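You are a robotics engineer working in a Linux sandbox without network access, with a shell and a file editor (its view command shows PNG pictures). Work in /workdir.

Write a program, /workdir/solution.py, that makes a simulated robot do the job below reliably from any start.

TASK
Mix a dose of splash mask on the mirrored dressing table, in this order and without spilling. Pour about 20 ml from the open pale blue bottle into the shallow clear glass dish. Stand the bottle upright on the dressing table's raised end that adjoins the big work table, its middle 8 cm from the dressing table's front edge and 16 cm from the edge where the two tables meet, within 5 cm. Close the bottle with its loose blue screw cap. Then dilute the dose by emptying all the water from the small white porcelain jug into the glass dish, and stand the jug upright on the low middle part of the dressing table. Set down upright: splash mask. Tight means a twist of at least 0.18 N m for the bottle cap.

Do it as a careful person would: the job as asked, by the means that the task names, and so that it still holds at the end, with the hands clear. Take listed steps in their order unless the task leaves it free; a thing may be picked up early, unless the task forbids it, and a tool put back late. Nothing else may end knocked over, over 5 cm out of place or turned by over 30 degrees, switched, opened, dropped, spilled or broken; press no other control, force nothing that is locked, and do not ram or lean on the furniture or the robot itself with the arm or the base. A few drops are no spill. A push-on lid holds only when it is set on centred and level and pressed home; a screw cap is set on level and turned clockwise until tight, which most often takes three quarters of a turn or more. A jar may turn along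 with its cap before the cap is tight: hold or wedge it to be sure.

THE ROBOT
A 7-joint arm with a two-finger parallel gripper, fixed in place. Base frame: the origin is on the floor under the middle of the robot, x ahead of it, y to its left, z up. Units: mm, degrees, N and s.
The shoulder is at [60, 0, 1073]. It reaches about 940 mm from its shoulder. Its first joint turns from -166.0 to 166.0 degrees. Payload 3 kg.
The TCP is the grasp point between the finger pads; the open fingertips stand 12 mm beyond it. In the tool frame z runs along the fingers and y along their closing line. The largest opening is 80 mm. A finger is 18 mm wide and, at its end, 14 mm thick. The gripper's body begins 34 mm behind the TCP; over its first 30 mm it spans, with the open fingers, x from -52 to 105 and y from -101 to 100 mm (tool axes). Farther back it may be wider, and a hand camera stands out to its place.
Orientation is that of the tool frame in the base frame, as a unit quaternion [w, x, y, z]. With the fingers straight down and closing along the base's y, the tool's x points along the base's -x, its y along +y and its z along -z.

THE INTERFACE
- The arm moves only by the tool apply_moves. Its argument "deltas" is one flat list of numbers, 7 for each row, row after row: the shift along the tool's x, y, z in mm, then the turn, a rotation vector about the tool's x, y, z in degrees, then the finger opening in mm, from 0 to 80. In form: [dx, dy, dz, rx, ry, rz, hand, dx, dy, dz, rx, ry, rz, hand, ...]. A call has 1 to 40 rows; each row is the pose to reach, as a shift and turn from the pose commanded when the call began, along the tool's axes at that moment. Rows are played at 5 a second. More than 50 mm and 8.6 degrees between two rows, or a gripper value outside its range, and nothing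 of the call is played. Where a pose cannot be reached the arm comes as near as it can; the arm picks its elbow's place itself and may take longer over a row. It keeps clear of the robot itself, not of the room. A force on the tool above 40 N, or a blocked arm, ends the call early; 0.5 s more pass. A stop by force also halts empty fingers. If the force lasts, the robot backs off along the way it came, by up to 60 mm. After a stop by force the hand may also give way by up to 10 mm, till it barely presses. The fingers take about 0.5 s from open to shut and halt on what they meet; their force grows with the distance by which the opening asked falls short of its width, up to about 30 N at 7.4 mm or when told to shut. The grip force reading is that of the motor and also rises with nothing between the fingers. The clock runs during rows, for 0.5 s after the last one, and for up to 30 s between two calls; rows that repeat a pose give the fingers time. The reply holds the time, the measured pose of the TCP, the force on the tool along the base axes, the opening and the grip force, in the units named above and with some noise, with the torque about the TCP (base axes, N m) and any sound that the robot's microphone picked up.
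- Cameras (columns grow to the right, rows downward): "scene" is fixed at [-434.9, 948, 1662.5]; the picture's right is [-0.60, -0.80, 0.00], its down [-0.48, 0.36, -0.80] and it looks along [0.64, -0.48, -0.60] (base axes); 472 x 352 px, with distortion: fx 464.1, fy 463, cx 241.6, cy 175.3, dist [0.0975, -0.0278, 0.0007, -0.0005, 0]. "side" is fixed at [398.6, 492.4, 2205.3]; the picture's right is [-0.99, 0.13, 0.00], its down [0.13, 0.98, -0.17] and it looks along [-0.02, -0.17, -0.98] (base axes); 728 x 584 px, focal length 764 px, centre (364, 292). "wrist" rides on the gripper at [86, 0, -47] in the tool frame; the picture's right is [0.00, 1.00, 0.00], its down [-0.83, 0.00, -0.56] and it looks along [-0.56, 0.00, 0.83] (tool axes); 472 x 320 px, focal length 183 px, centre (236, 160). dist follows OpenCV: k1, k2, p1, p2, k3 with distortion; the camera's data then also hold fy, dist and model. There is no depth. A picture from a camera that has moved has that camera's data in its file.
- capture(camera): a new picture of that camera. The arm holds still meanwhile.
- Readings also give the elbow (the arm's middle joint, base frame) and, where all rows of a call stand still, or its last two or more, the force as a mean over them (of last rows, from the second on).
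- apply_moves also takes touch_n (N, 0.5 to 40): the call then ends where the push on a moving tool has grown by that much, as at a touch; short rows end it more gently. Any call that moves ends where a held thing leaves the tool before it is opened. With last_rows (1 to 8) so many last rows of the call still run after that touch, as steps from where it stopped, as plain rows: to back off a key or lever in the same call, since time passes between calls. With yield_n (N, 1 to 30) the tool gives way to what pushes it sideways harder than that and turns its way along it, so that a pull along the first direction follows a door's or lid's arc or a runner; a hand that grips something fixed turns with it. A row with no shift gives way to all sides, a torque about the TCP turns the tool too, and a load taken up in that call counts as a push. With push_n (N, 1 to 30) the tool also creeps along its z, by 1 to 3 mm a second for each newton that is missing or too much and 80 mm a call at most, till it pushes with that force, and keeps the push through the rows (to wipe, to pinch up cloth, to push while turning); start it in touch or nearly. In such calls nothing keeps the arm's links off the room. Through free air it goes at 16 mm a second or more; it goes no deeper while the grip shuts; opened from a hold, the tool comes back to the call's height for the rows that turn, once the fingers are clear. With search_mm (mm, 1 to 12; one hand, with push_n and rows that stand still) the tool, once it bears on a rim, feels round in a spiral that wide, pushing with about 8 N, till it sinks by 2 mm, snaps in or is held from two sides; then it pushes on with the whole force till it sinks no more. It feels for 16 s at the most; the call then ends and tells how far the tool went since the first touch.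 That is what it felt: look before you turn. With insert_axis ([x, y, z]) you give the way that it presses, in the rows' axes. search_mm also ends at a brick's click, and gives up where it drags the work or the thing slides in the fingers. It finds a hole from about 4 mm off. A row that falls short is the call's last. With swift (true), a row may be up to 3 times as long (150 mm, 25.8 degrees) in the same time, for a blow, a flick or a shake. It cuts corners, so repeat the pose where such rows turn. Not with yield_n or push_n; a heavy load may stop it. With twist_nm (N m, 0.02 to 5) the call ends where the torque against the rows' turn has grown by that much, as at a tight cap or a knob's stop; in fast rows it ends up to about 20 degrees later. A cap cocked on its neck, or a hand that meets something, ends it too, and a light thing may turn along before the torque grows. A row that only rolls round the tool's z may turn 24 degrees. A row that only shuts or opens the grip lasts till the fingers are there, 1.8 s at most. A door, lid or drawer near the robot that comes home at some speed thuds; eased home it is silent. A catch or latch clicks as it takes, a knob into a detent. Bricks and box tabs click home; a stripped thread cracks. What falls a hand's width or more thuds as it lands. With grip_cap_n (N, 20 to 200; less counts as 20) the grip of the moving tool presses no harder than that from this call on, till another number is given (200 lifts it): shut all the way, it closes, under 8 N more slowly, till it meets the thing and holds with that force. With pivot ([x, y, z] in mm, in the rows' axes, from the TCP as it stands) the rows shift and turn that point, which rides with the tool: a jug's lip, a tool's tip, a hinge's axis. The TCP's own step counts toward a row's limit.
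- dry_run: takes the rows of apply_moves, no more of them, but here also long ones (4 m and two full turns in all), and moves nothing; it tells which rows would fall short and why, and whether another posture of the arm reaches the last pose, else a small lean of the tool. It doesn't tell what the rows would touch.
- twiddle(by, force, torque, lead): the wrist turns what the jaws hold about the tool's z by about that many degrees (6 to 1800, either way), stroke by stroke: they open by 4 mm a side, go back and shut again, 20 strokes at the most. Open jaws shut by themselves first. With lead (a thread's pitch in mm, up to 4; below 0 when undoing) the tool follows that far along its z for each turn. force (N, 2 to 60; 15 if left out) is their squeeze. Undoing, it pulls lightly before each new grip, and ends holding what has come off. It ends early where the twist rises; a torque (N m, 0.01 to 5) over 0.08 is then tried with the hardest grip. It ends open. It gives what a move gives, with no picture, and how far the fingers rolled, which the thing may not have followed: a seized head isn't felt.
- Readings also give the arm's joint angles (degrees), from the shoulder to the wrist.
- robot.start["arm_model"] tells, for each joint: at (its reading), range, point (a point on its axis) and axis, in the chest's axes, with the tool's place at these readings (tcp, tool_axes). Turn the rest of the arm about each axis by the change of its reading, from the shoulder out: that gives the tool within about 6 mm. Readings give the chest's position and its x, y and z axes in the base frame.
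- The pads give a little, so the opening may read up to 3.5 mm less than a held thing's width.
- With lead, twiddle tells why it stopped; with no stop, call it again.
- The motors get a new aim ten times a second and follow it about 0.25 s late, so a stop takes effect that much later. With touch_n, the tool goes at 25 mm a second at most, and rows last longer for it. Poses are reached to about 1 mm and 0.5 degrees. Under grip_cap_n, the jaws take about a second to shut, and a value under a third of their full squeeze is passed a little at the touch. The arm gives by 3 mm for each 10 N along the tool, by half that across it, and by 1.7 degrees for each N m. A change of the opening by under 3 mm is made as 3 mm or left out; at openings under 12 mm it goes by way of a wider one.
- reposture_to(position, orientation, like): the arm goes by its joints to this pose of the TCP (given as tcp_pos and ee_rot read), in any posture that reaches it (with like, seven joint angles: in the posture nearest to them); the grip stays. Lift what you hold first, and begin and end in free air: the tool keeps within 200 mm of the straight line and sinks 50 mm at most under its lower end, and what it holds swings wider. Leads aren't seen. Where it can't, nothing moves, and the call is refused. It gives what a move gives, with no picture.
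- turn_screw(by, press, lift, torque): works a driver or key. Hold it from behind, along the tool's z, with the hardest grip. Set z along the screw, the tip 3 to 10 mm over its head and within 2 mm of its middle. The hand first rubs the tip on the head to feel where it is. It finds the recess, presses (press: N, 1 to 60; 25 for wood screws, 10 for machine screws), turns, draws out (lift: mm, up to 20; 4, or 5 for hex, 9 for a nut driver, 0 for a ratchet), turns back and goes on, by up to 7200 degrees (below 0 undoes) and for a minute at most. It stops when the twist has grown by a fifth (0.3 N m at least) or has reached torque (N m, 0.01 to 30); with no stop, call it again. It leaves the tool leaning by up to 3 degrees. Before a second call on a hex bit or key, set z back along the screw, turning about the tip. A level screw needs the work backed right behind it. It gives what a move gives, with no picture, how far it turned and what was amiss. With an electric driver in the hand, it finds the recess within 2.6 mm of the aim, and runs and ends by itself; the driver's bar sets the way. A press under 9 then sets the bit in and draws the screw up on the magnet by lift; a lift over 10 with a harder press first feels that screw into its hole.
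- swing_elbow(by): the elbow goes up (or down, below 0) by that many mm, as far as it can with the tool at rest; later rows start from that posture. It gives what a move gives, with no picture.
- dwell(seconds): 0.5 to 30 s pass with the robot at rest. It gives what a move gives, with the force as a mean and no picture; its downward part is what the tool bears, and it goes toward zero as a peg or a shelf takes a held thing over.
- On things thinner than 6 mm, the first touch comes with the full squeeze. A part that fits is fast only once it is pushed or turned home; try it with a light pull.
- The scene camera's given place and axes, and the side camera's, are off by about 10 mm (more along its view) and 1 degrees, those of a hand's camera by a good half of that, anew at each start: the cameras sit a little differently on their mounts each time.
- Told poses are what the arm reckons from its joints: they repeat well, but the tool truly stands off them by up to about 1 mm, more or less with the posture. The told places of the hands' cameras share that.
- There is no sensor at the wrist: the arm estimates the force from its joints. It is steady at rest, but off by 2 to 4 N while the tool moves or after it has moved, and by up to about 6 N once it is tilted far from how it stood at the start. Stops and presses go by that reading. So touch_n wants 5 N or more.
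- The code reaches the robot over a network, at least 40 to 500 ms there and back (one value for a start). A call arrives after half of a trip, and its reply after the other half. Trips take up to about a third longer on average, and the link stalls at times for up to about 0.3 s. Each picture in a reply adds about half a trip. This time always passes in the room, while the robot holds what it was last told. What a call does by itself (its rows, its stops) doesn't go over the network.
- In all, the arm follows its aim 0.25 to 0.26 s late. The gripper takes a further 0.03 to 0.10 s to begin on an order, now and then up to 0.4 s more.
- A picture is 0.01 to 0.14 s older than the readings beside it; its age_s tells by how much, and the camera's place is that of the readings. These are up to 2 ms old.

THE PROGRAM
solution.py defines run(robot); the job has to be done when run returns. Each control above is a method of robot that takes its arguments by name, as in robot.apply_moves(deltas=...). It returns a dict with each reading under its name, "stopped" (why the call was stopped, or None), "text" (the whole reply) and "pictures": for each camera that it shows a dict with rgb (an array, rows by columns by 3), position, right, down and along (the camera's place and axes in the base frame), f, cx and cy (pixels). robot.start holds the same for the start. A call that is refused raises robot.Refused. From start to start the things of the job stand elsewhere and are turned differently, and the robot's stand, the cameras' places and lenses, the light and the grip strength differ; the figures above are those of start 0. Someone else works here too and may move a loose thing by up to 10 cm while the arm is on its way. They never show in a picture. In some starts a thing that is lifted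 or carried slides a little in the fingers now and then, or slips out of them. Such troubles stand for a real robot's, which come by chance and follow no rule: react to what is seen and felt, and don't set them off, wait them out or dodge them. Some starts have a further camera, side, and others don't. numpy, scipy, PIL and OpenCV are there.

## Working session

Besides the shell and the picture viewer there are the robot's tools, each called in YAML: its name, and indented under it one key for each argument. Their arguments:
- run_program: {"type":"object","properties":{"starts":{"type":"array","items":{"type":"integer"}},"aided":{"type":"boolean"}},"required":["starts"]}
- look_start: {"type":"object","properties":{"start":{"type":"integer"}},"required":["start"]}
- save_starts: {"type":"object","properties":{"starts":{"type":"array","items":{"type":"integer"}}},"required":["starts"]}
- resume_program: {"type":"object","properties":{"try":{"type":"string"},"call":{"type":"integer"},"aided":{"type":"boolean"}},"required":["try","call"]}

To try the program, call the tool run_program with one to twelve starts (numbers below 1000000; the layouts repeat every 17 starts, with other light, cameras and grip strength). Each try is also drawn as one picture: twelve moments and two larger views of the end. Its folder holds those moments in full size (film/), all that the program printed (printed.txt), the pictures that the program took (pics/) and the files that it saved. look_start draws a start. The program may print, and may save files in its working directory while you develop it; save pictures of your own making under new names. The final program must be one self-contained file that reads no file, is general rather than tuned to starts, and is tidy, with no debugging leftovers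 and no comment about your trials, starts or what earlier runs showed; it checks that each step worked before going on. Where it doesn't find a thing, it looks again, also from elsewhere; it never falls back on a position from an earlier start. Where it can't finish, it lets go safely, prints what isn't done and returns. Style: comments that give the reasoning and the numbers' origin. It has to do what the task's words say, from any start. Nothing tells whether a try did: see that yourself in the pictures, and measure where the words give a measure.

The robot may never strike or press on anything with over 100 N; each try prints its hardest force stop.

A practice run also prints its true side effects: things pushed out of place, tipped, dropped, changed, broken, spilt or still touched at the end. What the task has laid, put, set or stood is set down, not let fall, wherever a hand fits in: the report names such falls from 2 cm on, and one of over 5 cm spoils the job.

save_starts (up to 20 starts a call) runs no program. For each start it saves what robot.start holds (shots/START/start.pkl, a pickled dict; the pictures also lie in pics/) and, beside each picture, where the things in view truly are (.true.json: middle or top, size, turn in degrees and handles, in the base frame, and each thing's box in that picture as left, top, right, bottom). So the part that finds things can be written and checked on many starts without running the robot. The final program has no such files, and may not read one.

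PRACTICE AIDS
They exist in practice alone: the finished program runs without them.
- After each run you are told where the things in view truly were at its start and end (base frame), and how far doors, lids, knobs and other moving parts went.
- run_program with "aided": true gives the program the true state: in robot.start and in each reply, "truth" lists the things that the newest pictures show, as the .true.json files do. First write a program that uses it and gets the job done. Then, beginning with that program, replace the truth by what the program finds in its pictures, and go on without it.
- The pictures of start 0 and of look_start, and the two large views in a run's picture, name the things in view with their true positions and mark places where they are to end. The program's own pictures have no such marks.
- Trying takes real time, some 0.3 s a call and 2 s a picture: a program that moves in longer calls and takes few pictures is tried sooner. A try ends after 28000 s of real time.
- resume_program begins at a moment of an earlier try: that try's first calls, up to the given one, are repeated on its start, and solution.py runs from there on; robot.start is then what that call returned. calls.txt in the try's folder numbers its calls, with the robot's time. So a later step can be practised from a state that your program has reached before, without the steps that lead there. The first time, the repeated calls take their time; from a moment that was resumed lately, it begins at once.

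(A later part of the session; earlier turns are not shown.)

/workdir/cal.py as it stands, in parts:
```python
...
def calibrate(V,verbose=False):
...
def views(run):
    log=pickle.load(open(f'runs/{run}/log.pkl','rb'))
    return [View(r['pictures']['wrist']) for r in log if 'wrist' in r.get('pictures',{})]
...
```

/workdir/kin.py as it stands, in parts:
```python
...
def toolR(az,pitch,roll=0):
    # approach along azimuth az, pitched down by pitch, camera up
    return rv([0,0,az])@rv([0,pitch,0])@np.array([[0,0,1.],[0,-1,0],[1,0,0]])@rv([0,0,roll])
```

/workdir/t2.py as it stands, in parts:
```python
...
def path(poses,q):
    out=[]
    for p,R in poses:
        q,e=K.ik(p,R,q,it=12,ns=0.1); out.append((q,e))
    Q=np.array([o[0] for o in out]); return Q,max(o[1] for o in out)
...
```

View /workdir/v/a.png

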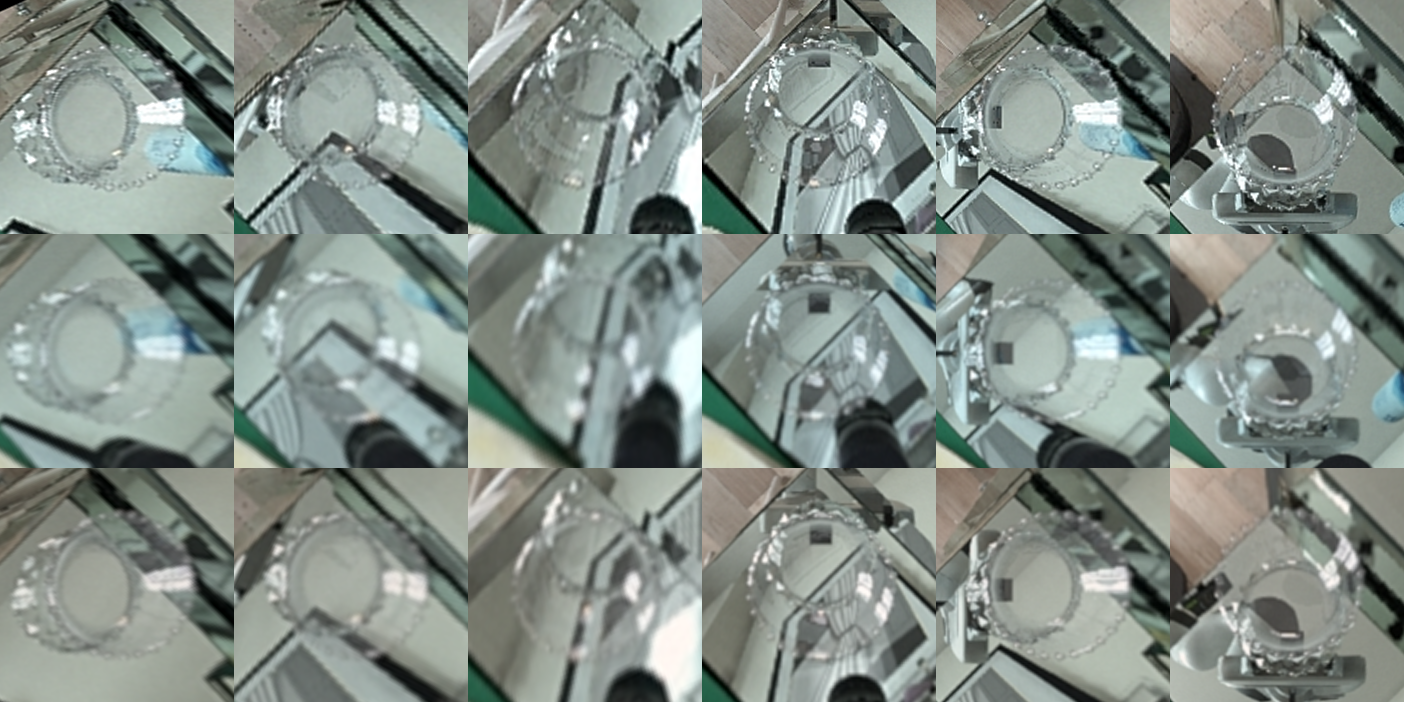

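```bash
cd /workdir && mkdir -p src && cat > src/a_base.py <<'EOF'
import cv2
import numpy as np
from scipy.optimize import least_squares, minimize
from scipy.spatial.transform import Rotation

HIGH, LOW = 800.0, 754.0
UP = np.array([0.0, 0.0, 1.0])


def turn(vector):
    """Rotation matrix of a rotation vector in degrees."""
    return Rotation.from_rotvec(np.asarray(vector, float), degrees=True).as_matrix()


def heading(azimuth):
    """Level unit vector(s) at an azimuth in degrees."""
    a = np.radians(azimuth)
    return np.stack([np.cos(a), np.sin(a), np.zeros_like(a)], -1)


def at(place, z):
    return np.array([place[0], place[1], z], float)


class View:
    """A picture of the hand camera, and the mapping between its pixels and the room."""

    def __init__(self, picture):
        self.rgb = picture['rgb']
        self.f = picture['f']
        self.centre = np.array([picture['cx'], picture['cy']]) - 0.5
        u, _, vt = np.linalg.svd(np.array([picture['right'], picture['down'], picture['along']]).T)
        self.told = np.array(picture['position'], float), u @ vt
        self.p, self.R = self.told
        r, g, b = np.log(cv2.GaussianBlur(self.rgb.astype(np.float32), (0, 0), 0.6) + 30).transpose(2, 0, 1)
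        self.tones = np.dstack([(r + g + b) / 3, g - r, b - g])
        self.free = np.ones(r.shape, np.float32)
        self.free[215:] = 0

    def place(self, mount, origin=np.zeros(3), axes=np.eye(3)):
        p, R = self.told
        self.p, self.R = axes.T @ (p + R @ mount[:3] - origin), axes.T @ R @ turn(mount[3:])
        return self

    def pixels(self, points):
        q = (points - self.p) @ self.R
        return q[..., :2] / np.maximum(q[..., 2:], 1e-3) * self.f + self.centre

    def rays(self, pixels):
        d = np.c_[(pixels - self.centre) / self.f, np.ones(len(pixels))] @ self.R.T
        return d / np.linalg.norm(d, axis=1, keepdims=True)

    def sample(self, points):
        """Tones at a two-dimensional array of points, and which of them the picture shows."""
        uv = self.pixels(points).astype(np.float32)
        return (cv2.remap(self.tones, uv, None, cv2.INTER_LINEAR, borderMode=cv2.BORDER_REPLICATE),
                cv2.remap(self.free, uv, None, cv2.INTER_LINEAR))


def plane(xs, ys, z):
    x, y = np.meshgrid(xs, ys, indexing='ij')
    return np.dstack([x, y, np.full(x.shape, z)])
EOF
cat > src/b_table.py <<'EOF'
from a_base import *
def find_table(views):
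    edges = [((0, 0), (0, -245), (1, 0), HIGH), ((22, -245), (22, -855), (1, 0), LOW), ((0, -855), (0, -1100), (1, 0), HIGH),
             ((0, 0), (-330, 0), (0, 1), HIGH)]
    step = 8
    grid = np.arange(-1200, 1200, step)
    slope, seen = 0, 0
    for view in views:
        tones, shown = view.sample(plane(grid, grid, HIGH))
        shown = cv2.erode(shown, np.ones((3, 3)))
        slope = slope + shown[..., None] * np.dstack(np.gradient(cv2.GaussianBlur(tones[..., 1], (0, 0), 1)))
        seen = seen + shown
    slope = slope / np.maximum(seen, 1)[..., None]
    slope = (slope / (np.linalg.norm(slope, axis=2, keepdims=True) + 0.01)).astype(np.float32)
    best = (-np.inf,)
    for yaw in range(-180, 180, 2):
        axes = turn([0, 0, yaw])
        index = ((plane(grid, grid, 0) @ axes.T)[..., 1::-1] - grid[0]) / step
        s = cv2.remap(slope, index.astype(np.float32), None, cv2.INTER_LINEAR) @ axes[:2, :2]
        front = cv2.blur(s[..., 0] - abs(s[..., 1]), (1100 // step, 1), anchor=(1100 // step - 1, 0))
        side = cv2.blur(s[..., 1] - abs(s[..., 0]), (1, 330 // step), anchor=(0, 330 // step - 1))
        score = np.minimum(front, side)
        i, j = np.unravel_index(score.argmax(), score.shape)
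        if score[i, j] > best[0]:
            best = score[i, j], yaw, axes @ [grid[i], grid[j], 0]
        ALL.append((score[i, j], yaw))
    return best
ALL=[]
EOF
cat > data.py <<'EOF'
import pickle,glob,sys,numpy as np
sys.path.insert(0,'src')
from a_base import *
def load(pat='runs/*/data.pkl'):
    for f in sorted(glob.glob(pat)):
        out,T,st=pickle.load(open(f,'rb'))
        yield f.split('/')[1],out,T
def frame(T):
    top=T['dressing table top']; o=np.array(top['top']); o[2]=0
    return o+turn([0,0,top['yaw']])@[190,-550,0],turn([0,0,top['yaw']+180])
def things(T):
    o,R=frame(T); d={}
    for k,n in (('cap','bottle cap'),('bottle','splash mask bottle'),('dish','crystal dish'),('jug','small porcelain jug')):
        if n not in T: continue
        c=np.array(T[n]['centre'])
        if k=='jug':
            c=c+5.5*heading(T[n]['yaw']); d['handle']=(T[n]['yaw']-T['dressing table top']['yaw']+180)%360-180
        d[k]=(R.T@(c-o))[:2]
    return d
EOF
cat > p3.py <<'EOF'
from data import *
from b_table import *
import time
for name,out,T in load():
    V=[View(p) for t,p,_ in out]
    o,R=frame(T); t=time.time(); ALL.clear()
    s,yaw,c=find_table(V[:4])
    print(name,round(s,2),yaw,(R.T@(c-o)).round(),'second',np.round(max(a for a in ALL if abs((a[1]-yaw+180)%360-180)>10),2),round(time.time()-t,1))
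EOF
python p3.py
```

```text
017_start0 0.37 44 [  8. -11.   0.] second [  0.28 -46.  ] 0.6
017_start1 0.45 44 [  5. -15.   0.] second [  0.32 -46.  ] 0.5
017_start2 0.41 44 [  7. -23.   0.] second [  0.32 -44.  ] 0.5
017_start3 0.46 44 [ -2. -11.   0.] second [  0.28 -44.  ] 0.5
017_start5 0.46 46 [-18. -12.   0.] second [  0.35 -44.  ] 0.5
017_start6 0.42 44 [ -1. -21.   0.] second [  0.33 -42.  ] 0.4
017_start7 0.44 44 [  7. -15.   0.] second [  0.31 -44.  ] 0.5
017_start8 0.48 0 [ -8. -12.   0.] second [  0.23 -90.  ] 0.5
017_start9 0.45 44 [ -1. -21.   0.] second [  0.32 -42.  ] 0.5
```

```bash
cd /workdir && cat > src/b_table.py <<'EOF'
from a_base import *
def find_table(views):
    step = 10
    grid = np.arange(-1200, 1200, step)
    green, seen = 0, 0
    for view in views:
        tones, shown = view.sample(plane(grid, grid, HIGH))
        green, seen = green + shown * tones[..., 1], seen + shown
    green = green / np.maximum(seen, 1e-3)
    shown = (seen > 0.5).astype(np.float32)
    around = cv2.blur(green * shown, (25, 25)) / (cv2.blur(shown, (25, 25)) + 1e-3)
    greener = shown * np.tanh((green - around) / 0.015)
    x, y = np.meshgrid(np.arange(-400, 80, step) + step / 2, np.arange(-1100, 400, step) + step / 2, indexing='ij')
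    inside = np.maximum(x, np.minimum(y, x + 340))
    outline = (np.sign(inside) * (abs(inside) < 60)).astype(np.float32)
    best = (-np.inf,)
    for yaw in range(-180, 180, 2):
        axes = turn([0, 0, yaw])
        index = ((plane(grid, grid, 0) @ axes.T)[..., 1::-1] - grid[0]) / step
        turned = cv2.remap(greener, index.astype(np.float32), None, cv2.INTER_LINEAR)
        score = cv2.filter2D(turned, -1, outline / abs(outline).sum(), anchor=(110, 40), borderType=cv2.BORDER_CONSTANT)
        i, j = np.unravel_index(score.argmax(), score.shape)
        if score[i, j] > best[0]:
            best = score[i, j], yaw, axes @ [grid[i] - step / 2, grid[j] - step / 2, 0]
        ALL.append((score[i, j], yaw))
    return best

def fit_table(views, yaw, corner):
    """Refines on the edges"""
    pts, nrm = [], []
    for a, b, n in (((0, -10, HIGH), (0, -235, HIGH), (1, 0, 0)), ((22, -280, LOW), (22, -820, LOW), (1, 0, 0)),
                    ((0, -865, HIGH), (0, -1090, HIGH), (1, 0, 0)), ((-10, 0, HIGH), (-320, 0, HIGH), (0, 1, 0))):
        pts.append(np.linspace(a, b, 50)); nrm.append(np.tile(n, (50, 1)))
    pts, nrm = np.array(pts), np.array(nrm)
    def cost(x, width):
        axes = turn([0, 0, yaw + x[2] / 10]); total = 0
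        for view in views:
            (a, sa), (b, sb) = (view.sample((pts + s * width * nrm + [x[0], x[1], 0]) @ axes.T + corner) for s in (1, -1))
            total -= (sa * sb * np.tanh((a[..., 1] - b[..., 1]) / 0.06)).sum()
        return total
    x = np.zeros(3)
    for width in (12, 6, 3):
        x = minimize(cost, x, args=(width,), method='Nelder-Mead', options=dict(initial_simplex=x + width * np.eye(4, 3), xatol=0.2, fatol=0.2)).x
    axes = turn([0, 0, yaw + x[2] / 10])
    return yaw + x[2] / 10, corner + axes @ [x[0], x[1], 0]
ALL=[]
EOF
cat > p3.py <<'EOF'
from data import *
from b_table import *
import time, cal
for name,out,T in load():
    V=[View(p) for t,p,_ in out]
    o,R=frame(T); t=time.time(); ALL.clear()
    s,yaw,c=find_table(V[:4])
    print(name,round(s,2),yaw,(R.T@(c-o)).round(),'second',np.round(max(a for a in ALL if abs((a[1]-yaw+180)%360-180)>20),2),round(time.time()-t,1),end=' ')
    m=cal.calibrate([cal.View(p) for t,p,_ in out[:10]])
    for v in V: v.place(m)
    yaw,c=fit_table(V[:10],yaw,c); print(round(yaw,2),(R.T@(c-o)).round(1))
EOF
python p3.py
```

```text
017_start0 0.58 44 [ 1. -4.  0.] second [  0.33 -42.  ] 1.1 45.47 [-7.6 -7.   0. ]
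017_start1 0.6 44 [  2. -16.   0.] second [  0.35 -40.  ] 0.8 44.54 [-3.6 -5.9  0. ]
017_start2 0.57 44 [  2. -14.   0.] second [  0.4 -44. ] 0.9 45.53 [ -6.3 -10.7   0. ]
017_start3 0.63 44 [ -9. -14.   0.] second [  0.32 -44.  ] 0.9 45.56 [-4.7 -1.9  0. ]
017_start5 0.6 46 [-13. -15.   0.] second [  0.4 -44. ] 1.1 45.5 [-5.2 -0.   0. ]
017_start6 0.57 44 [  2. -14.   0.] second [  0.31 -40.  ] 0.9 45.42 [-3.8 -6.2  0. ]
017_start7 0.57 46 [-4. -6.  0.] second [  0.39 -44.  ] 0.9 45.56 [-5.6 -0.5  0. ]
017_start8 0.69 0 [-5. -5.  0.] second [   0.28 -178.  ] 0.9 0.5 [-4.8 -2.3  0. ]
017_start9 0.57 44 [  2. -14.   0.] second [  0.35 -44.  ] 1.0 45.56 [ -6.6 -11.3   0. ]
```

```bash
cd /workdir && cat > src/c_arm.py <<'EOF'
from a_base import *
class Trouble(Exception):
    """A step did not work out."""


def hanging(azimuth, lean=0):
    """Fingers down, the camera looking toward the azimuth; a lean makes it look more steeply."""
    return turn([0, 0, azimuth]) @ turn([0, lean, 0]) @ np.diag([-1.0, 1, -1])


def reaching(azimuth, pitch):
    """Fingers toward the azimuth and pitched down from level, the camera on top."""
    return hanging(azimuth + 180, 90 - pitch)


class Arm:
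    def __init__(self, robot):
        self.robot = robot
        self.reply = robot.start
        self.origin, self.axes = np.zeros(3), np.eye(3)
        self.mount = np.zeros(6)
        self.hand = 80.0
        self.p, self.R = self.measured()

    def measured(self):
        w, *xyz = self.reply['ee_rot']
        return (self.axes.T @ (self.reply['tcp_pos'] - self.origin),
                self.axes.T @ Rotation.from_quat(xyz + [w]).as_matrix())

    def work_in(self, origin, axes):
        change = axes.T @ self.axes
        self.p, self.R = axes.T @ (self.axes @ self.p + self.origin - origin), change @ self.R
        self.origin, self.axes = origin, axes

    def rows(self, poses):
        return [float(v) for p, R in poses for v in (
            *self.R.T @ (p - self.p), *Rotation.from_matrix(self.R.T @ R).as_rotvec(degrees=True), self.hand)]

    def follow(self, poses, **options):
        for i in range(0, len(poses), 40):
            part = poses[i:i + 40]
            self.reply = self.robot.apply_moves(deltas=self.rows(part), **options)
            if self.reply['stopped']:
                self.p, self.R = self.measured()
                return self.reply['stopped']
            self.p, self.R = part[-1]
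        return None

    def between(self, start, end, mm, degrees):
        swing = Rotation.from_matrix(start[1].T @ end[1]).as_rotvec(degrees=True)
        n = int(max(np.linalg.norm(end[0] - start[0]) / mm, np.linalg.norm(swing) / degrees)) + 1
        return [(start[0] + (end[0] - start[0]) * k / n, start[1] @ turn(swing * k / n)) for k in range(1, n + 1)]

    def through(self, stations, mm=45, degrees=8):
        poses = [(self.p, self.R)]
        for station in stations:
            poses += self.between(poses[-1], station, mm, degrees)
        stopped = self.follow(poses[1:])
        if stopped:
            raise Trouble(stopped)
        p, R = self.measured()
        if np.linalg.norm(p - self.p) > 5:
            print('SHORT', (p - self.p).round(1), self.reply['joint angles'])

    def go(self, p, R=None, **pace):
        self.through([(np.asarray(p, float), self.R if R is None else R)], **pace)

    def roll(self, azimuth):
        now = np.degrees(np.arctan2(-self.R[1, 0], -self.R[0, 0]))
        now = (now + 115) % 360 - 115
        self.follow([(self.p, hanging(a)) for a in np.linspace(now, azimuth, int(abs(azimuth - now) / 22) + 2)[1:]])

    def look(self):
        self.shot = self.robot.capture(camera='wrist')
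        return View(self.shot['pictures']['wrist']).place(self.mount, self.origin, self.axes)


def calibrate(views):
    """The camera's true place on its mount (shift and turn in its own axes)."""
    sift = cv2.SIFT_create(contrastThreshold=0.015, enable_precise_upscale=True)
    marks = []
    for view in views:
        points, codes = sift.detectAndCompute(cv2.cvtColor(view.rgb, cv2.COLOR_RGB2GRAY), view.free.astype(np.uint8))
        marks.append((np.array([point.pt for point in points]), np.sqrt(codes / codes.sum(1, keepdims=True))))

    def miss(a, b, in_a, in_b):
        rays_a, rays_b, base = a.rays(in_a), b.rays(in_b), (b.p - a.p) / np.linalg.norm(b.p - a.p)
        across_a, across_b = np.cross(base, rays_a), np.cross(base, rays_b)
        return a.f * (across_a * rays_b).sum(1) / np.sqrt((across_a ** 2 + across_b ** 2).sum(1) + 1e-6)

    pairs = []
    for i, a in enumerate(views):
        for j, b in enumerate(views[:i]):
            found = [m for m, second in cv2.BFMatcher().knnMatch(marks[i][1], marks[j][1], k=2)
                     if m.distance < 0.75 * second.distance]
            if len(found) >= 8 and np.linalg.norm(a.p - b.p) > 30:
                in_a, in_b = marks[i][0][[m.queryIdx for m in found]], marks[j][0][[m.trainIdx for m in found]]
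                near = abs(miss(a, b, in_a, in_b)) < 12
                if near.sum() >= 8:
                    pairs.append((a, b, in_a[near], in_b[near]))

    def misses(mount):
        for view in views:
            view.place(mount)
        return np.concatenate([miss(*pair) for pair in pairs] + [0.5 * mount / [6, 6, 6, 0.6, 0.6, 0.6]])

    mount = np.zeros(6)
    for pixels in (3, 1, 0.4):
        r = least_squares(misses, mount, loss='cauchy', f_scale=pixels); mount = r.x
    calibrate.sd = 0.3*np.sqrt(np.diag(np.linalg.inv(r.jac.T@r.jac))); calibrate.n=len(r.fun)
    return mount
EOF
cat > src/x_collect.py <<'EOF'
import pickle
def run(robot):
    a=Arm(robot); out=[]; T={t['name']:t for t in robot.start['truth']}
    def shot(tag):
        v=a.look(); t={t['name']:t for t in a.shot['truth']}; T.update(t); out.append((tag,a.shot['pictures']['wrist'],t)); return v
    V=[]
    for az in (80,40,0,-40):
        a.go(430*heading(az)+1200*UP,hanging(az)); V.append(shot('arc'))
    s,yaw,c=find_table(V); a.work_in(c,turn([0,0,yaw]))
    for cam,az,lean in (((60,-770,1110),-20,25),((-120,-650,1050),15,-10),((90,-600,1100),25,30),((-120,-420,1050),-15,-10),((80,-330,1100),-20,30),((-100,-200,1070),15,-5),((90,-120,1110),25,25)):
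        R=hanging(az,lean); a.go(cam-R@[86,0,-47],R); V.append(shot('row'))
    def L(p): return a.axes.T@(np.array(p)-a.origin)
    for n,tag,z in (('bottle cap','cap',915),('splash mask bottle','bottle',1000),('crystal dish','dish',925),('small porcelain jug','jug',915)):
        c0=np.array(T[n]['centre']); c=L(c0)+[1.5,-2,0]
        a.go(at(a.p,1015)); a.go(at(c,1015),hanging(-45 if tag in('cap','dish') else 135))
        a.go(at(c,z))
        for y in (-45,45,135) if tag in('cap','dish') else (135,45,-45):
            a.roll(y); shot(tag)
        if np.abs(c0-T[n]['centre']).max()>2: print('MOVED',n,L(c0),L(T[n]['centre']))
        if tag=='bottle':
            b=c; d=L(T['crystal dish']['centre'])
            a.go(at(c,1015)); 
            for al in (-35,-50):
                S=[(at(c,1015),hanging(45)),(at(c,1015),hanging(150)),(at(b-90*heading(-30),1000),reaching(-30,12)),(at(b-90*heading(-30),890),reaching(-30,12)),(at(b,880),reaching(-30,12)),(at(d,900),reaching(al,12))]
                S+=[(at(d-heading(al)*w,h),reaching(al,12+t)) for t,w,h in ((30,45,930),(60,60,860),(80,65,835),(100,65,840),(115,65,850))]
                print(robot.dry_run(deltas=a.rows(S)))
    pickle.dump((out,T,dict(robot.start)),open('data.pkl','wb'))
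EOF
cat > mk.sh <<'EOF'
#!/bin/bash
cd /workdir/src; cat "$@" | grep -vE '^from [a-z]_[a-z]+ import' > ../solution.py
EOF
chmod +x mk.sh; ./mk.sh a_base.py b_table.py c_arm.py x_collect.py
python -c "
from data import *
from c_arm import *
from kin import toolR
print(abs(reaching(-30,12)-toolR(-30,12)).max())"
```

```text
1.3877787807814457e-16
```

run_program:
  starts: [10,11,12,13,14,15,16,21,25]
  aided: true

```text
start 10: the program ran to its end; ended at 80 s after 61 calls; force stops 0; side effects: none; picture: runs/018_start10/film.png
truly, at the start (base frame, mm): splash mask bottle middle [322.0, 647.0, 867.0], turned -105.0 degrees; crystal dish middle [354.0, 495.0, 770.0], turned -135.0 degrees; dressing table book end top [212.0, 636.0, 800.0], turned -135.0 degrees; small porcelain jug middle [611.0, 214.0, 795.0], turned 140.0 degrees; dressing table top top [594.0, 410.0, 754.0], turned -135.0 degrees; bottle cap middle [170.0, 665.0, 815.0], turned -135.0 degrees; bamboo stirrer middle [22.0, 743.0, 803.0], turned 48.0 degrees; jar lid middle [124.0, 817.0, 839.0], turned -45.0 degrees; mask brush middle [-25.0, 774.0, 804.0], turned 41.0 degrees; clay mask jar middle [124.0, 817.0, 821.0], turned -45.0 degrees; jar lid middle [316.0, 695.0, 829.0], turned -45.0 degrees; small glass jar middle [316.0, 695.0, 816.0], turned -45.0 degrees
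truly, at the end (base frame, mm): splash mask bottle middle [322.0, 647.0, 867.0], turned -105.0 degrees; crystal dish middle [354.0, 495.0, 770.0], turned -135.0 degrees; dressing table book end top [212.0, 636.0, 800.0], turned -135.0 degrees; small porcelain jug middle [611.0, 214.0, 795.0], turned 140.0 degrees; dressing table top top [594.0, 410.0, 754.0], turned -135.0 degrees; torn-off sachet strip middle [580.0, 348.0, 754.0], its own corners [[599.0, 396.0, 754.0], [538.0, 309.0, 754.0], [553.0, 291.0, 754.0], [624.0, 394.0, 754.0]], 100% lying open; wooden incense holder middle [748.0, 329.0, 763.0], turned -132.0 degrees; used backing paper middle [490.0, 421.0, 763.0], its own corners [[416.0, 406.0, 764.0], [425.0, 417.0, 764.0], [519.0, 376.0, 765.0], [509.0, 364.0, 761.0]], 58% lying open; torn mask sachet middle [470.0, 407.0, 758.0], its own corners [[565.0, 410.0, 757.0], [480.0, 501.0, 757.0], [377.0, 404.0, 760.0], [461.0, 313.0, 759.0]], 100% lying open; lower mask half middle [700.0, 448.0, 755.0], its own corners [[633.0, 463.0, 755.0], [701.0, 379.0, 755.0], [797.0, 390.0, 755.0], [663.0, 555.0, 755.0]], 100% lying open; dressing table wide drawer middle [563.0, 384.0, 662.0], slid to 0.0 (shut 0.0, open 257.0); flower stopper middle [583.0, 535.0, 851.0], turned -83.0 degrees; dressing table top right drawer middle [852.0, 79.0, 689.0], slid to 0.0 (shut 0.0, open 273.0); perfume bottle middle [585.0, 538.0, 795.0], turned -83.0 degrees; small picture frame middle [958.0, 78.0, 856.0], turned -76.0 degrees; certificate frame middle [987.0, 214.0, 903.0], turned -51.0 degrees
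truly, parts that move: dressing table top right drawer slides from 0 (shut) to 273 (open) mm: 0 at the start, 0 to 0 on the way, 0 at the end; dressing table wide drawer slides from 0 (shut) to 257 (open) mm: 0 at the start, 0 to 0 on the way, 0 at the end; floss case lid turns from 0 (shut) to 115 (open) degrees: -0 at the start, -0 to -0 on the way, -0 at the end; jewelry box top drawer slides from 0 (shut) to 95 (open) mm: 0 at the start, 0 to 0 on the way, 0 at the end; book cover turns from 0 (shut) to 175 (open) degrees: -0 at the start, -0 to -0 on the way, -0 at the end; dressing table top left drawer slides from 0 (shut) to 273 (open) mm: 0 at the start, 0 to 0 on the way, 0 at the end
ble book end', 'top': [212.0, 636.0, 800.0], 'size': [140.0, 220.0], 'yaw': -135.0}, {'name': 'small porcelain jug', 'centre': [611.0, 214.0, 795.0], 'size': [71.0, 60.0, 82.0], 'yaw': 140.0, 'tilt': 0, 'foot_top_z': [754.0, 836.0]}, {'name': 'dressing table top', 'top': [594.0, 410.0, 754.0], 'size': [320.0, 560.0], 'yaw': -135.0}, {'name': 'jar lid', 'centre': [316.0, 695.0, 829.0], 'size': [36.0, 36.0, 12.0], 'yaw': -45.0, 'tilt': 0, 'foot_top_z': [822.0, 835.0]}, {'name': 'small glass jar', 'centre': [316.0, 695.0, 816.0], 'size': [36.0, 36.0, 32.0], 'yaw': -45.0, 'tilt': 0, 'foot_top_z': [800.0, 832.0]}, {'name': 'book cover', 'centre': [388.0, 797.0, 886.0], 'handles': [[435.0, 843.0, 886.0]], 'moves': 'turns', 'axis': [0.7, -0.71, 0.0], 'pivot': [339.0, 749.0, 886.0], 'now': -0.0, 'shut_open': [0.0, 175.0]}, {'name': 'black hardback book', 'centre': [387.0, 796.0, 878.0], 'size': [139.0, 200.0, 13.0], 'yaw': -135.0, 'tilt': 0, 'foot_top_z': [872.0, 885.0]}, {'name': 'gold bead bracelet', 'centre': [485.0, 659.0, 839.0], 'size': [58.0, 61.0, 7.0], 'yaw': -95.0, 'tilt': 0, 'foot_top_z':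 [835.0, 842.0]}, {'name': 'green hardback book', 'centre': [377.0, 806.0, 852.0], 'size': [152.0, 222.0, 40.0], 'yaw': -135.0, 'tilt': 0, 'foot_top_z': [832.0, 872.0]}, {'name': 'bottle cap', 'centre': [170.0, 665.0, 815.0], 'size': [25.0, 25.0, 30.0], 'yaw': -135.0, 'tilt': 0, 'foot_top_z': [800.0, 830.0]}, {'name': 'purple stone', 'centre': [548.0, 643.0, 888.0], 'size': [84.0, 57.0, 39.0], 'yaw': -111.0, 'tilt': 0, 'foot_top_z': [868.0, 907.0]}, {'name': 'beige paperback book', 'centre': [376.0, 807.0, 825.0], 'size': [151.0, 226.0, 14.0], 'yaw': -136.0, 'tilt': 0, 'foot_top_z': [818.0, 832.0]}, {'name': 'gold beaded ring', 'centre': [515.0, 602.0, 837.0], 'size': [22.0, 23.0, 4.0], 'yaw': -135.0, 'tilt': 0, 'foot_top_z': [835.0, 839.0]}, {'name': 'jewelry box top drawer', 'centre': [519.0, 661.0, 837.0], 'handles': [[467.0, 609.0, 846.0]], 'moves': 'slides', 'axis': [-0.71, -0.71, 0.0], 'now': 0.0, 'shut_open': [0.0, 95.0]}], 'pictures': {}}
SHORT [-13.4  -6.8  -0.5] [104.9, 33.2, -46.0, 91.9, 25.9, 63.4, 54.6]
SHORT [-15.8  -5.7  -6.3] [116.2, 8.9, -58.6, 122.8, 10.1, 50.2, 53.5]
SHORT [-11.3  -5.   -6.1] [108.6, 21.5, -50.4, 124.8, 25.3, 41.2, 43.2]
SHORT [-15.2  -5.7  -5.3] [81.4, 5.1, -22.9, 123.0, 3.0, 49.6, -121.2]
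SHORT [-21.2  -5.7 -11.6] [59.4, 10.6, -41.5, 119.1, 11.6, 51.6, -166.7]
SHORT [-16.9  -4.3 -11.9] [55.6, 22.1, -36.4, 121.5, 23.0, 40.6, -174.2]

start 11: the program ran to its end; ended at 73 s after 61 calls; force stops 0; side effects: none; picture: runs/018_start11/film.png
truly, at the start (base frame, mm): splash mask bottle middle [357.0, 683.0, 867.0], turned -105.0 degrees; crystal dish middle [384.0, 514.0, 770.0], turned 60.0 degrees; dressing table book end top [247.0, 672.0, 800.0], turned -135.0 degrees; small porcelain jug middle [689.0, 374.0, 795.0], turned 58.0 degrees; dressing table top top [629.0, 446.0, 754.0], turned -135.0 degrees
truly, at the end (base frame, mm): splash mask bottle middle [357.0, 683.0, 867.0], turned -105.0 degrees; crystal dish middle [384.0, 514.0, 770.0], turned 60.0 degrees; dressing table book end top [247.0, 672.0, 800.0], turned -135.0 degrees; small porcelain jug middle [689.0, 374.0, 795.0], turned 58.0 degrees; dressing table top top [629.0, 446.0, 754.0], turned -135.0 degrees; torn-off sachet strip middle [616.0, 384.0, 754.0], its own corners [[634.0, 432.0, 754.0], [573.0, 345.0, 754.0], [588.0, 327.0, 754.0], [660.0, 429.0, 754.0]], 100% lying open; wooden incense holder middle [784.0, 365.0, 763.0], turned -132.0 degrees; lower mask half middle [735.0, 483.0, 755.0], its own corners [[669.0, 499.0, 755.0], [737.0, 415.0, 755.0], [833.0, 425.0, 755.0], [699.0, 591.0, 755.0]], 100% lying open; used backing paper middle [525.0, 457.0, 763.0], its own corners [[451.0, 441.0, 764.0], [460.0, 453.0, 764.0], [554.0, 412.0, 765.0], [545.0, 400.0, 761.0]], 58% lying open; torn mask sachet middle [506.0, 442.0, 758.0], its own corners [[601.0, 446.0, 757.0], [515.0, 537.0, 757.0], [413.0, 440.0, 760.0], [496.0,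 349.0, 759.0]], 100% lying open; flower stopper middle [619.0, 571.0, 851.0], turned -83.0 degrees; dressing table wide drawer middle [598.0, 419.0, 662.0], slid to 0.0 (shut 0.0, open 257.0); perfume bottle middle [620.0, 574.0, 795.0], turned -83.0 degrees; floss case lid middle [559.0, 583.0, 783.0], turned to -0.0 degrees (shut 0.0, open 115.0); dental floss case middle [559.0, 583.0, 767.0], turned -67.0 degrees; jar lid middle [487.0, 573.0, 774.0], turned -45.0 degrees
truly, parts that move: dressing table top right drawer slides from 0 (shut) to 273 (open) mm: 0 at the start, 0 to 0 on the way, 0 at the end; dressing table wide drawer slides from 0 (shut) to 257 (open) mm: 0 at the start, 0 to 0 on the way, 0 at the end; floss case lid turns from 0 (shut) to 115 (open) degrees: -0 at the start, -0 to -0 on the way, -0 at the end; jewelry box top drawer slides from 0 (shut) to 95 (open) mm: 0 at the start, 0 to 0 on the way, 0 at the end; book cover turns from 0 (shut) to 175 (open) degrees: -0 at the start, -0 to -0 on the way, -0 at the end; dressing table top left drawer slides from 0 (shut) to 273 (open) mm: 0 at the start, 0 to 0 on the way, 0 at the end
'name': 'dressing table book end', 'top': [247.0, 672.0, 800.0], 'size': [140.0, 220.0], 'yaw': -135.0}, {'name': 'small porcelain jug', 'centre': [689.0, 374.0, 795.0], 'size': [71.0, 60.0, 82.0], 'yaw': 58.0, 'tilt': 0, 'foot_top_z': [754.0, 836.0]}, {'name': 'dressing table top', 'top': [629.0, 446.0, 754.0], 'size': [320.0, 560.0], 'yaw': -135.0}, {'name': 'jar lid', 'centre': [352.0, 731.0, 829.0], 'size': [36.0, 36.0, 12.0], 'yaw': -45.0, 'tilt': 0, 'foot_top_z': [822.0, 835.0]}, {'name': 'small glass jar', 'centre': [352.0, 731.0, 816.0], 'size': [36.0, 36.0, 32.0], 'yaw': -45.0, 'tilt': 0, 'foot_top_z':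 [800.0, 832.0]}, {'name': 'book cover', 'centre': [423.0, 832.0, 886.0], 'handles': [[470.0, 879.0, 886.0]], 'moves': 'turns', 'axis': [0.7, -0.71, 0.0], 'pivot': [374.0, 785.0, 886.0], 'now': -0.0, 'shut_open': [0.0, 175.0]}, {'name': 'black hardback book', 'centre': [422.0, 832.0, 878.0], 'size': [139.0, 200.0, 13.0], 'yaw': -135.0, 'tilt': 0, 'foot_top_z': [872.0, 885.0]}, {'name': 'bottle cap', 'centre': [205.0, 700.0, 815.0], 'size': [25.0, 25.0, 30.0], 'yaw': -135.0, 'tilt': 0, 'foot_top_z': [800.0, 830.0]}, {'name': 'gold bead bracelet', 'centre': [520.0, 694.0, 839.0], 'size': [58.0, 61.0, 7.0], 'yaw': -95.0, 'tilt': 0, 'foot_top_z': [835.0, 842.0]}, {'name': 'green hardback book', 'centre': [412.0, 841.0, 852.0], 'size': [152.0, 222.0, 40.0], 'yaw': -135.0, 'tilt': 0, 'foot_top_z': [832.0, 872.0]}, {'name': 'gold beaded ring', 'centre': [550.0, 638.0, 837.0], 'size': [22.0, 23.0, 4.0], 'yaw': -135.0, 'tilt': 0, 'foot_top_z': [835.0, 839.0]}, {'name': 'purple stone', 'centre': [583.0, 678.0, 888.0], 'size': [84.0, 57.0, 39.0], 'yaw': -111.0, 'tilt': 0, 'foot_top_z': [868.0, 907.0]}, {'name': 'pearl bracelet', 'centre': [520.0, 694.0, 805.0], 'size': [61.0, 64.0, 10.0], 'yaw': -115.0, 'tilt': 0, 'foot_top_z': [799.0, 810.0]}, {'name': 'jewelry box top drawer', 'centre': [554.0, 696.0, 837.0], 'handles': [[502.0, 645.0, 846.0]], 'moves': 'slides', 'axis': [-0.71, -0.71, 0.0], 'now': 0.0, 'shut_open': [0.0, 95.0]}], 'pictures': {}}
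SHORT [-37.9 -23.2  -3.8] [83.0, 27.3, -19.9, 93.2, 8.5, 53.7, 67.4]
SHORT [-49.5 -13.7 -19.7] [80.5, 3.7, -23.0, 128.5, 0.6, 40.3, 63.5]
SHORT [-36.9 -12.1 -18.7] [80.1, 15.8, -22.3, 128.5, 9.6, 29.4, 57.2]
SHORT [-49.3 -13.2 -20.7] [49.7, 3.6, 8.0, 128.4, -2.5, 40.4, -114.3]
SHORT [-79.  -22.8 -12. ] [31.8, 20.1, -5.8, 103.6, 6.8, 49.5, -151.5]
SHORT [-65.5 -21.8 -11. ] [32.1, 30.1, -5.4, 104.0, 8.9, 39.1, -152.7]

start 12: the program ran to its end; ended at 66 s after 61 calls; force stops 0; side effects: none; picture: runs/018_start12/film.png
truly, at the start (base frame, mm): splash mask bottle middle [322.0, 647.0, 867.0], turned -105.0 degrees; crystal dish middle [361.0, 492.0, 770.0], turned -124.0 degrees; dressing table book end top [212.0, 636.0, 800.0], turned -135.0 degrees; small porcelain jug middle [642.0, 184.0, 795.0], turned 137.0 degrees; dressing table top top [594.0, 410.0, 754.0], turned -135.0 degrees; bottle cap middle [170.0, 665.0, 815.0], turned -135.0 degrees; jar lid middle [316.0, 696.0, 829.0], turned -45.0 degrees; torn mask sachet middle [470.0, 407.0, 758.0], its own corners [[565.0, 410.0, 757.0], [480.0, 501.0, 757.0], [377.0, 404.0, 760.0], [461.0, 313.0, 759.0]], 100% lying open; jar lid middle [451.0, 537.0, 774.0], turned -45.0 degrees; used backing paper middle [490.0, 421.0, 763.0], its own corners [[416.0, 406.0, 764.0], [424.0, 417.0, 764.0], [518.0, 376.0, 765.0], [509.0, 364.0, 761.0]], 58% lying open; small glass jar middle [316.0, 696.0, 816.0], turned -45.0 degrees
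truly, at the end (base frame, mm): splash mask bottle middle [322.0, 647.0, 867.0], turned -105.0 degrees; crystal dish middle [361.0, 492.0, 770.0], turned -124.0 degrees; dressing table book end top [212.0, 636.0, 800.0], turned -135.0 degrees; small porcelain jug middle [642.0, 184.0, 795.0], turned 137.0 degrees; dressing table top top [594.0, 410.0, 754.0], turned -135.0 degrees; torn-off sachet strip middle [580.0, 348.0, 754.0], its own corners [[599.0, 396.0, 754.0], [538.0, 310.0, 754.0], [553.0, 291.0, 754.0], [624.0, 394.0, 754.0]], 100% lying open; wooden incense holder middle [748.0, 329.0, 763.0], turned -132.0 degrees; lower mask half middle [700.0, 448.0, 755.0], its own corners [[633.0, 463.0, 755.0], [701.0, 379.0, 755.0], [797.0, 390.0, 755.0], [663.0, 555.0, 755.0]], 100% lying open; dressing table top right drawer middle [851.0, 79.0, 689.0], slid to 0.0 (shut 0.0, open 273.0); small picture frame middle [958.0, 78.0, 856.0], turned -76.0 degrees; used backing paper middle [490.0, 421.0, 763.0], its own corners [[416.0, 406.0, 764.0], [424.0, 417.0, 764.0], [518.0, 376.0, 765.0], [509.0, 364.0, 761.0]], 58% lying open; torn mask sachet middle [470.0, 407.0, 758.0], its own corners [[565.0, 410.0, 757.0], [480.0, 501.0, 757.0], [377.0, 404.0, 760.0], [461.0, 313.0, 759.0]], 100% lying open; dressing table wide drawer middle [563.0, 384.0, 662.0], slid to 0.0 (shut 0.0, open 257.0); certificate frame middle [987.0, 214.0, 903.0], turned -51.0 degrees; flower stopper middle [583.0, 535.0, 851.0], turned -83.0 degrees; perfume bottle middle [584.0, 539.0, 795.0], turned -83.0 degrees
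truly, parts that move: dressing table top right drawer slides from 0 (shut) to 273 (open) mm: 0 at the start, 0 to 0 on the way, 0 at the end; dressing table wide drawer slides from 0 (shut) to 257 (open) mm: 0 at the start, 0 to 0 on the way, 0 at the end; floss case lid turns from 0 (shut) to 115 (open) degrees: -0 at the start, -0 to -0 on the way, -0 at the end; jewelry box top drawer slides from 0 (shut) to 95 (open) mm: 0 at the start, 0 to 0 on the way, 0 at the end; book cover turns from 0 (shut) to 175 (open) degrees: -0 at the start, -0 to -0 on the way, -0 at the end; dressing table top left drawer slides from 0 (shut) to 273 (open) mm: 0 at the start, 0 to 0 on the way, 0 at the end
ressing table book end', 'top': [212.0, 636.0, 800.0], 'size': [140.0, 220.0], 'yaw': -135.0}, {'name': 'small porcelain jug', 'centre': [642.0, 184.0, 795.0], 'size': [71.0, 60.0, 82.0], 'yaw': 137.0, 'tilt': 0, 'foot_top_z': [754.0, 836.0]}, {'name': 'dressing table top', 'top': [594.0, 410.0, 754.0], 'size': [320.0, 560.0], 'yaw': -135.0}, {'name': 'jar lid', 'centre': [316.0, 696.0, 829.0], 'size': [36.0, 36.0, 12.0], 'yaw': -45.0, 'tilt': 0, 'foot_top_z': [822.0, 835.0]}, {'name': 'small glass jar', 'centre': [316.0, 696.0, 816.0], 'size': [36.0, 36.0, 32.0], 'yaw': -45.0, 'tilt': 0, 'foot_top_z': [800.0, 832.0]}, {'name': 'book cover', 'centre': [387.0, 797.0, 886.0], 'handles': [[434.0, 843.0, 886.0]], 'moves': 'turns', 'axis': [0.7, -0.71, 0.0], 'pivot': [339.0, 749.0, 886.0], 'now': -0.0, 'shut_open': [0.0, 175.0]}, {'name': 'black hardback book', 'centre': [387.0, 796.0, 878.0], 'size': [139.0, 200.0, 13.0], 'yaw': -135.0, 'tilt': 0, 'foot_top_z': [872.0, 885.0]}, {'name': 'green hardback book', 'centre': [376.0, 806.0, 852.0], 'size': [152.0, 222.0, 40.0], 'yaw': -135.0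, 'tilt': 0, 'foot_top_z': [832.0, 872.0]}, {'name': 'gold bead bracelet', 'centre': [485.0, 659.0, 839.0], 'size': [58.0, 61.0, 7.0], 'yaw': -95.0, 'tilt': 0, 'foot_top_z': [835.0, 842.0]}, {'name': 'bottle cap', 'centre': [170.0, 665.0, 815.0], 'size': [25.0, 25.0, 30.0], 'yaw': -135.0, 'tilt': 0, 'foot_top_z': [800.0, 830.0]}, {'name': 'beige paperback book', 'centre': [376.0, 807.0, 825.0], 'size': [151.0, 226.0, 14.0], 'yaw': -135.0, 'tilt': 0, 'foot_top_z': [818.0, 832.0]}, {'name': 'purple stone', 'centre': [548.0, 643.0, 888.0], 'size': [84.0, 57.0, 39.0], 'yaw': -111.0, 'tilt': 0, 'foot_top_z': [868.0, 907.0]}, {'name': 'gold beaded ring', 'centre': [515.0, 603.0, 837.0], 'size': [22.0, 23.0, 4.0], 'yaw': -135.0, 'tilt': 0, 'foot_top_z': [835.0, 839.0]}, {'name': 'jewelry box top drawer', 'centre': [519.0, 661.0, 837.0], 'handles': [[467.0, 609.0, 846.0]], 'moves': 'slides', 'axis': [-0.71, -0.71, 0.0], 'now': 0.0, 'shut_open': [0.0, 95.0]}], 'pictures': {}}
SHORT [-9.4 -4.6  0.2] [95.3, 30.6, -34.1, 90.0, 18.6, 63.4, 58.6]
SHORT [-10.9  -4.2  -3.5] [96.4, 7.5, -39.2, 120.8, 6.5, 51.7, 55.2]
SHORT [-8.4 -3.  -4.3] [94.9, 18.1, -37.2, 123.7, 17.0, 41.2, 48.1]
SHORT [-10.2  -4.3  -3.5] [68.5, 6.2, -10.6, 120.4, 1.5, 52.0, -121.3]
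SHORT [-14.1  -3.4  -8.5] [45.3, 14.3, -30.8, 112.4, 10.5, 54.9, -169.1]
SHORT [-12.   -3.6  -7.3] [43.3, 23.7, -28.0, 115.6, 17.7, 43.5, -173.7]

start 13: the program ran to its end; ended at 70 s after 61 calls; force stops 0; side effects: none; picture: runs/018_start13/film.png
truly, at the start (base frame, mm): splash mask bottle middle [393.0, 647.0, 867.0], turned -105.0 degrees; crystal dish middle [414.0, 485.0, 770.0], turned -81.0 degrees; dressing table book end top [283.0, 636.0, 800.0], turned -135.0 degrees; small porcelain jug middle [739.0, 158.0, 795.0], turned 49.0 degrees; dressing table top top [665.0, 410.0, 754.0], turned -135.0 degrees; bottle cap middle [240.0, 665.0, 815.0], turned -135.0 degrees; bamboo stirrer middle [92.0, 743.0, 803.0], turned 48.0 degrees; mask brush middle [46.0, 774.0, 804.0], turned 41.0 degrees; jar lid middle [387.0, 695.0, 829.0], turned -45.0 degrees; jar lid middle [194.0, 817.0, 839.0], turned -45.0 degrees; small glass jar middle [387.0, 695.0, 816.0], turned -45.0 degrees
truly, at the end (base frame, mm): splash mask bottle middle [393.0, 647.0, 867.0], turned -105.0 degrees; crystal dish middle [414.0, 485.0, 770.0], turned -81.0 degrees; dressing table book end top [283.0, 636.0, 800.0], turned -135.0 degrees; small porcelain jug middle [739.0, 158.0, 795.0], turned 49.0 degrees; dressing table top top [665.0, 410.0, 754.0], turned -135.0 degrees; torn-off sachet strip middle [651.0, 348.0, 754.0], its own corners [[670.0, 396.0, 754.0], [608.0, 309.0, 754.0], [623.0, 291.0, 754.0], [695.0, 394.0, 754.0]], 100% lying open; wooden incense holder middle [819.0, 329.0, 763.0], turned -132.0 degrees; dressing table top right drawer middle [922.0, 79.0, 689.0], slid to 0.0 (shut 0.0, open 273.0); small picture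 frame middle [1029.0, 78.0, 856.0], turned -76.0 degrees; torn mask sachet middle [541.0, 407.0, 758.0], its own corners [[636.0, 410.0, 757.0], [551.0, 501.0, 757.0], [448.0, 404.0, 760.0], [532.0, 313.0, 759.0]], 100% lying open; certificate frame middle [1058.0, 214.0, 903.0], turned -51.0 degrees; used backing paper middle [561.0, 421.0, 763.0], its own corners [[486.0, 406.0, 764.0], [495.0, 417.0, 764.0], [589.0, 376.0, 765.0], [580.0, 364.0, 761.0]], 58% lying open; dressing table wide drawer middle [633.0, 384.0, 662.0], slid to 0.0 (shut 0.0, open 257.0); lower mask half middle [771.0, 448.0, 755.0], its own corners [[704.0, 463.0, 755.0], [772.0, 379.0, 755.0], [868.0, 390.0, 755.0], [734.0, 555.0, 755.0]], 100% lying open; dressing table second right drawer middle [922.0, 78.0, 527.0], slid to 0.0 (shut 0.0, open 273.0); flower stopper middle [654.0, 535.0, 851.0], turned -83.0 degrees
truly, parts that move: dressing table top right drawer slides from 0 (shut) to 273 (open) mm: 0 at the start, 0 to 0 on the way, 0 at the end; dressing table wide drawer slides from 0 (shut) to 257 (open) mm: 0 at the start, 0 to 0 on the way, 0 at the end; floss case lid turns from 0 (shut) to 115 (open) degrees: -0 at the start, -0 to -0 on the way, -0 at the end; jewelry box top drawer slides from 0 (shut) to 95 (open) mm: 0 at the start, 0 to 0 on the way, 0 at the end; book cover turns from 0 (shut) to 175 (open) degrees: -0 at the start, -0 to -0 on the way, -0 at the end; dressing table top left drawer slides from 0 (shut) to 273 (open) mm: 0 at the start, 0 to 0 on the way, 0 at the end; dressing table second right drawer slides from 0 (shut) to 273 (open) mm: 0 at the start, 0 to 0 on the way, 0 at the end
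ssing table book end', 'top': [283.0, 636.0, 800.0], 'size': [140.0, 220.0], 'yaw': -135.0}, {'name': 'small porcelain jug', 'centre': [739.0, 158.0, 795.0], 'size': [71.0, 60.0, 82.0], 'yaw': 49.0, 'tilt': 0, 'foot_top_z': [754.0, 836.0]}, {'name': 'dressing table top', 'top': [665.0, 410.0, 754.0], 'size': [320.0, 560.0], 'yaw': -135.0}, {'name': 'jar lid', 'centre': [387.0, 695.0, 829.0], 'size': [36.0, 36.0, 12.0], 'yaw': -45.0, 'tilt': 0, 'foot_top_z': [822.0, 835.0]}, {'name': 'small glass jar', 'centre': [387.0, 695.0, 816.0], 'size': [36.0, 36.0, 32.0], 'yaw': -45.0, 'tilt': 0, 'foot_top_z': [800.0, 832.0]}, {'name': 'book cover', 'centre': [458.0, 797.0, 886.0], 'handles': [[505.0, 843.0, 886.0]], 'moves': 'turns', 'axis': [0.7, -0.71, 0.0], 'pivot': [410.0, 749.0, 886.0], 'now': -0.0, 'shut_open': [0.0, 175.0]}, {'name': 'black hardback book', 'centre': [457.0, 796.0, 878.0], 'size': [139.0, 200.0, 13.0], 'yaw': -135.0, 'tilt': 0, 'foot_top_z': [872.0, 885.0]}, {'name': 'gold bead bracelet', 'centre': [556.0, 659.0, 839.0], 'size': [58.0, 61.0, 7.0], 'yaw': -95.0, 'tilt': 0, 'foot_top_z': [835.0, 842.0]}, {'name': 'bottle cap', 'centre': [240.0, 665.0, 815.0], 'size': [25.0, 25.0, 30.0], 'yaw': -135.0, 'tilt': 0, 'foot_top_z': [800.0, 830.0]}, {'name': 'green hardback book', 'centre': [447.0, 806.0, 852.0], 'size': [152.0, 222.0, 40.0], 'yaw': -135.0, 'tilt': 0, 'foot_top_z': [832.0, 872.0]}, {'name': 'gold beaded ring', 'centre': [585.0, 602.0, 837.0], 'size': [22.0, 23.0, 4.0], 'yaw': -135.0, 'tilt': 0, 'foot_top_z': [835.0, 839.0]}, {'name': 'purple stone', 'centre': [618.0, 643.0, 888.0], 'size': [84.0, 57.0, 39.0], 'yaw': -111.0, 'tilt': 0, 'foot_top_z': [868.0, 907.0]}, {'name': 'jewelry box top drawer', 'centre': [589.0, 661.0, 837.0], 'handles': [[538.0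, 609.0, 846.0]], 'moves': 'slides', 'axis': [-0.71, -0.71, 0.0], 'now': 0.0, 'shut_open': [0.0, 95.0]}, {'name': 'pearl bracelet', 'centre': [556.0, 659.0, 805.0], 'size': [61.0, 64.0, 10.0], 'yaw': -115.0, 'tilt': 0, 'foot_top_z': [799.0, 810.0]}], 'pictures': {}}
SHORT [-25.2 -21.4  -4. ] [94.3, 31.8, -39.2, 92.2, 20.1, 57.4, 58.8]
SHORT [-41.   -8.2 -15. ] [100.2, 5.6, -46.7, 126.6, 3.2, 43.2, 60.0]
SHORT [-30.7  -8.9 -14.2] [95.9, 19.4, -41.9, 127.0, 19.6, 33.5, 48.8]
SHORT [-40.6  -8.  -14.3] [65.5, 4.0, -11.6, 126.4, -1.9, 43.4, -116.4]
SHORT [-100.7   -5.7  -14. ] [38.5, 15.9, -33.3, 112.9, 15.9, 49.1, -175.1]
SHORT [-89.5  -7.  -12.8] [35.5, 26.9, -28.9, 113.5, 25.0, 39.2, -180.7]

start 14: the program ran to its end; ended at 74 s after 61 calls; force stops 0; side effects: none; picture: runs/018_start14/film.png
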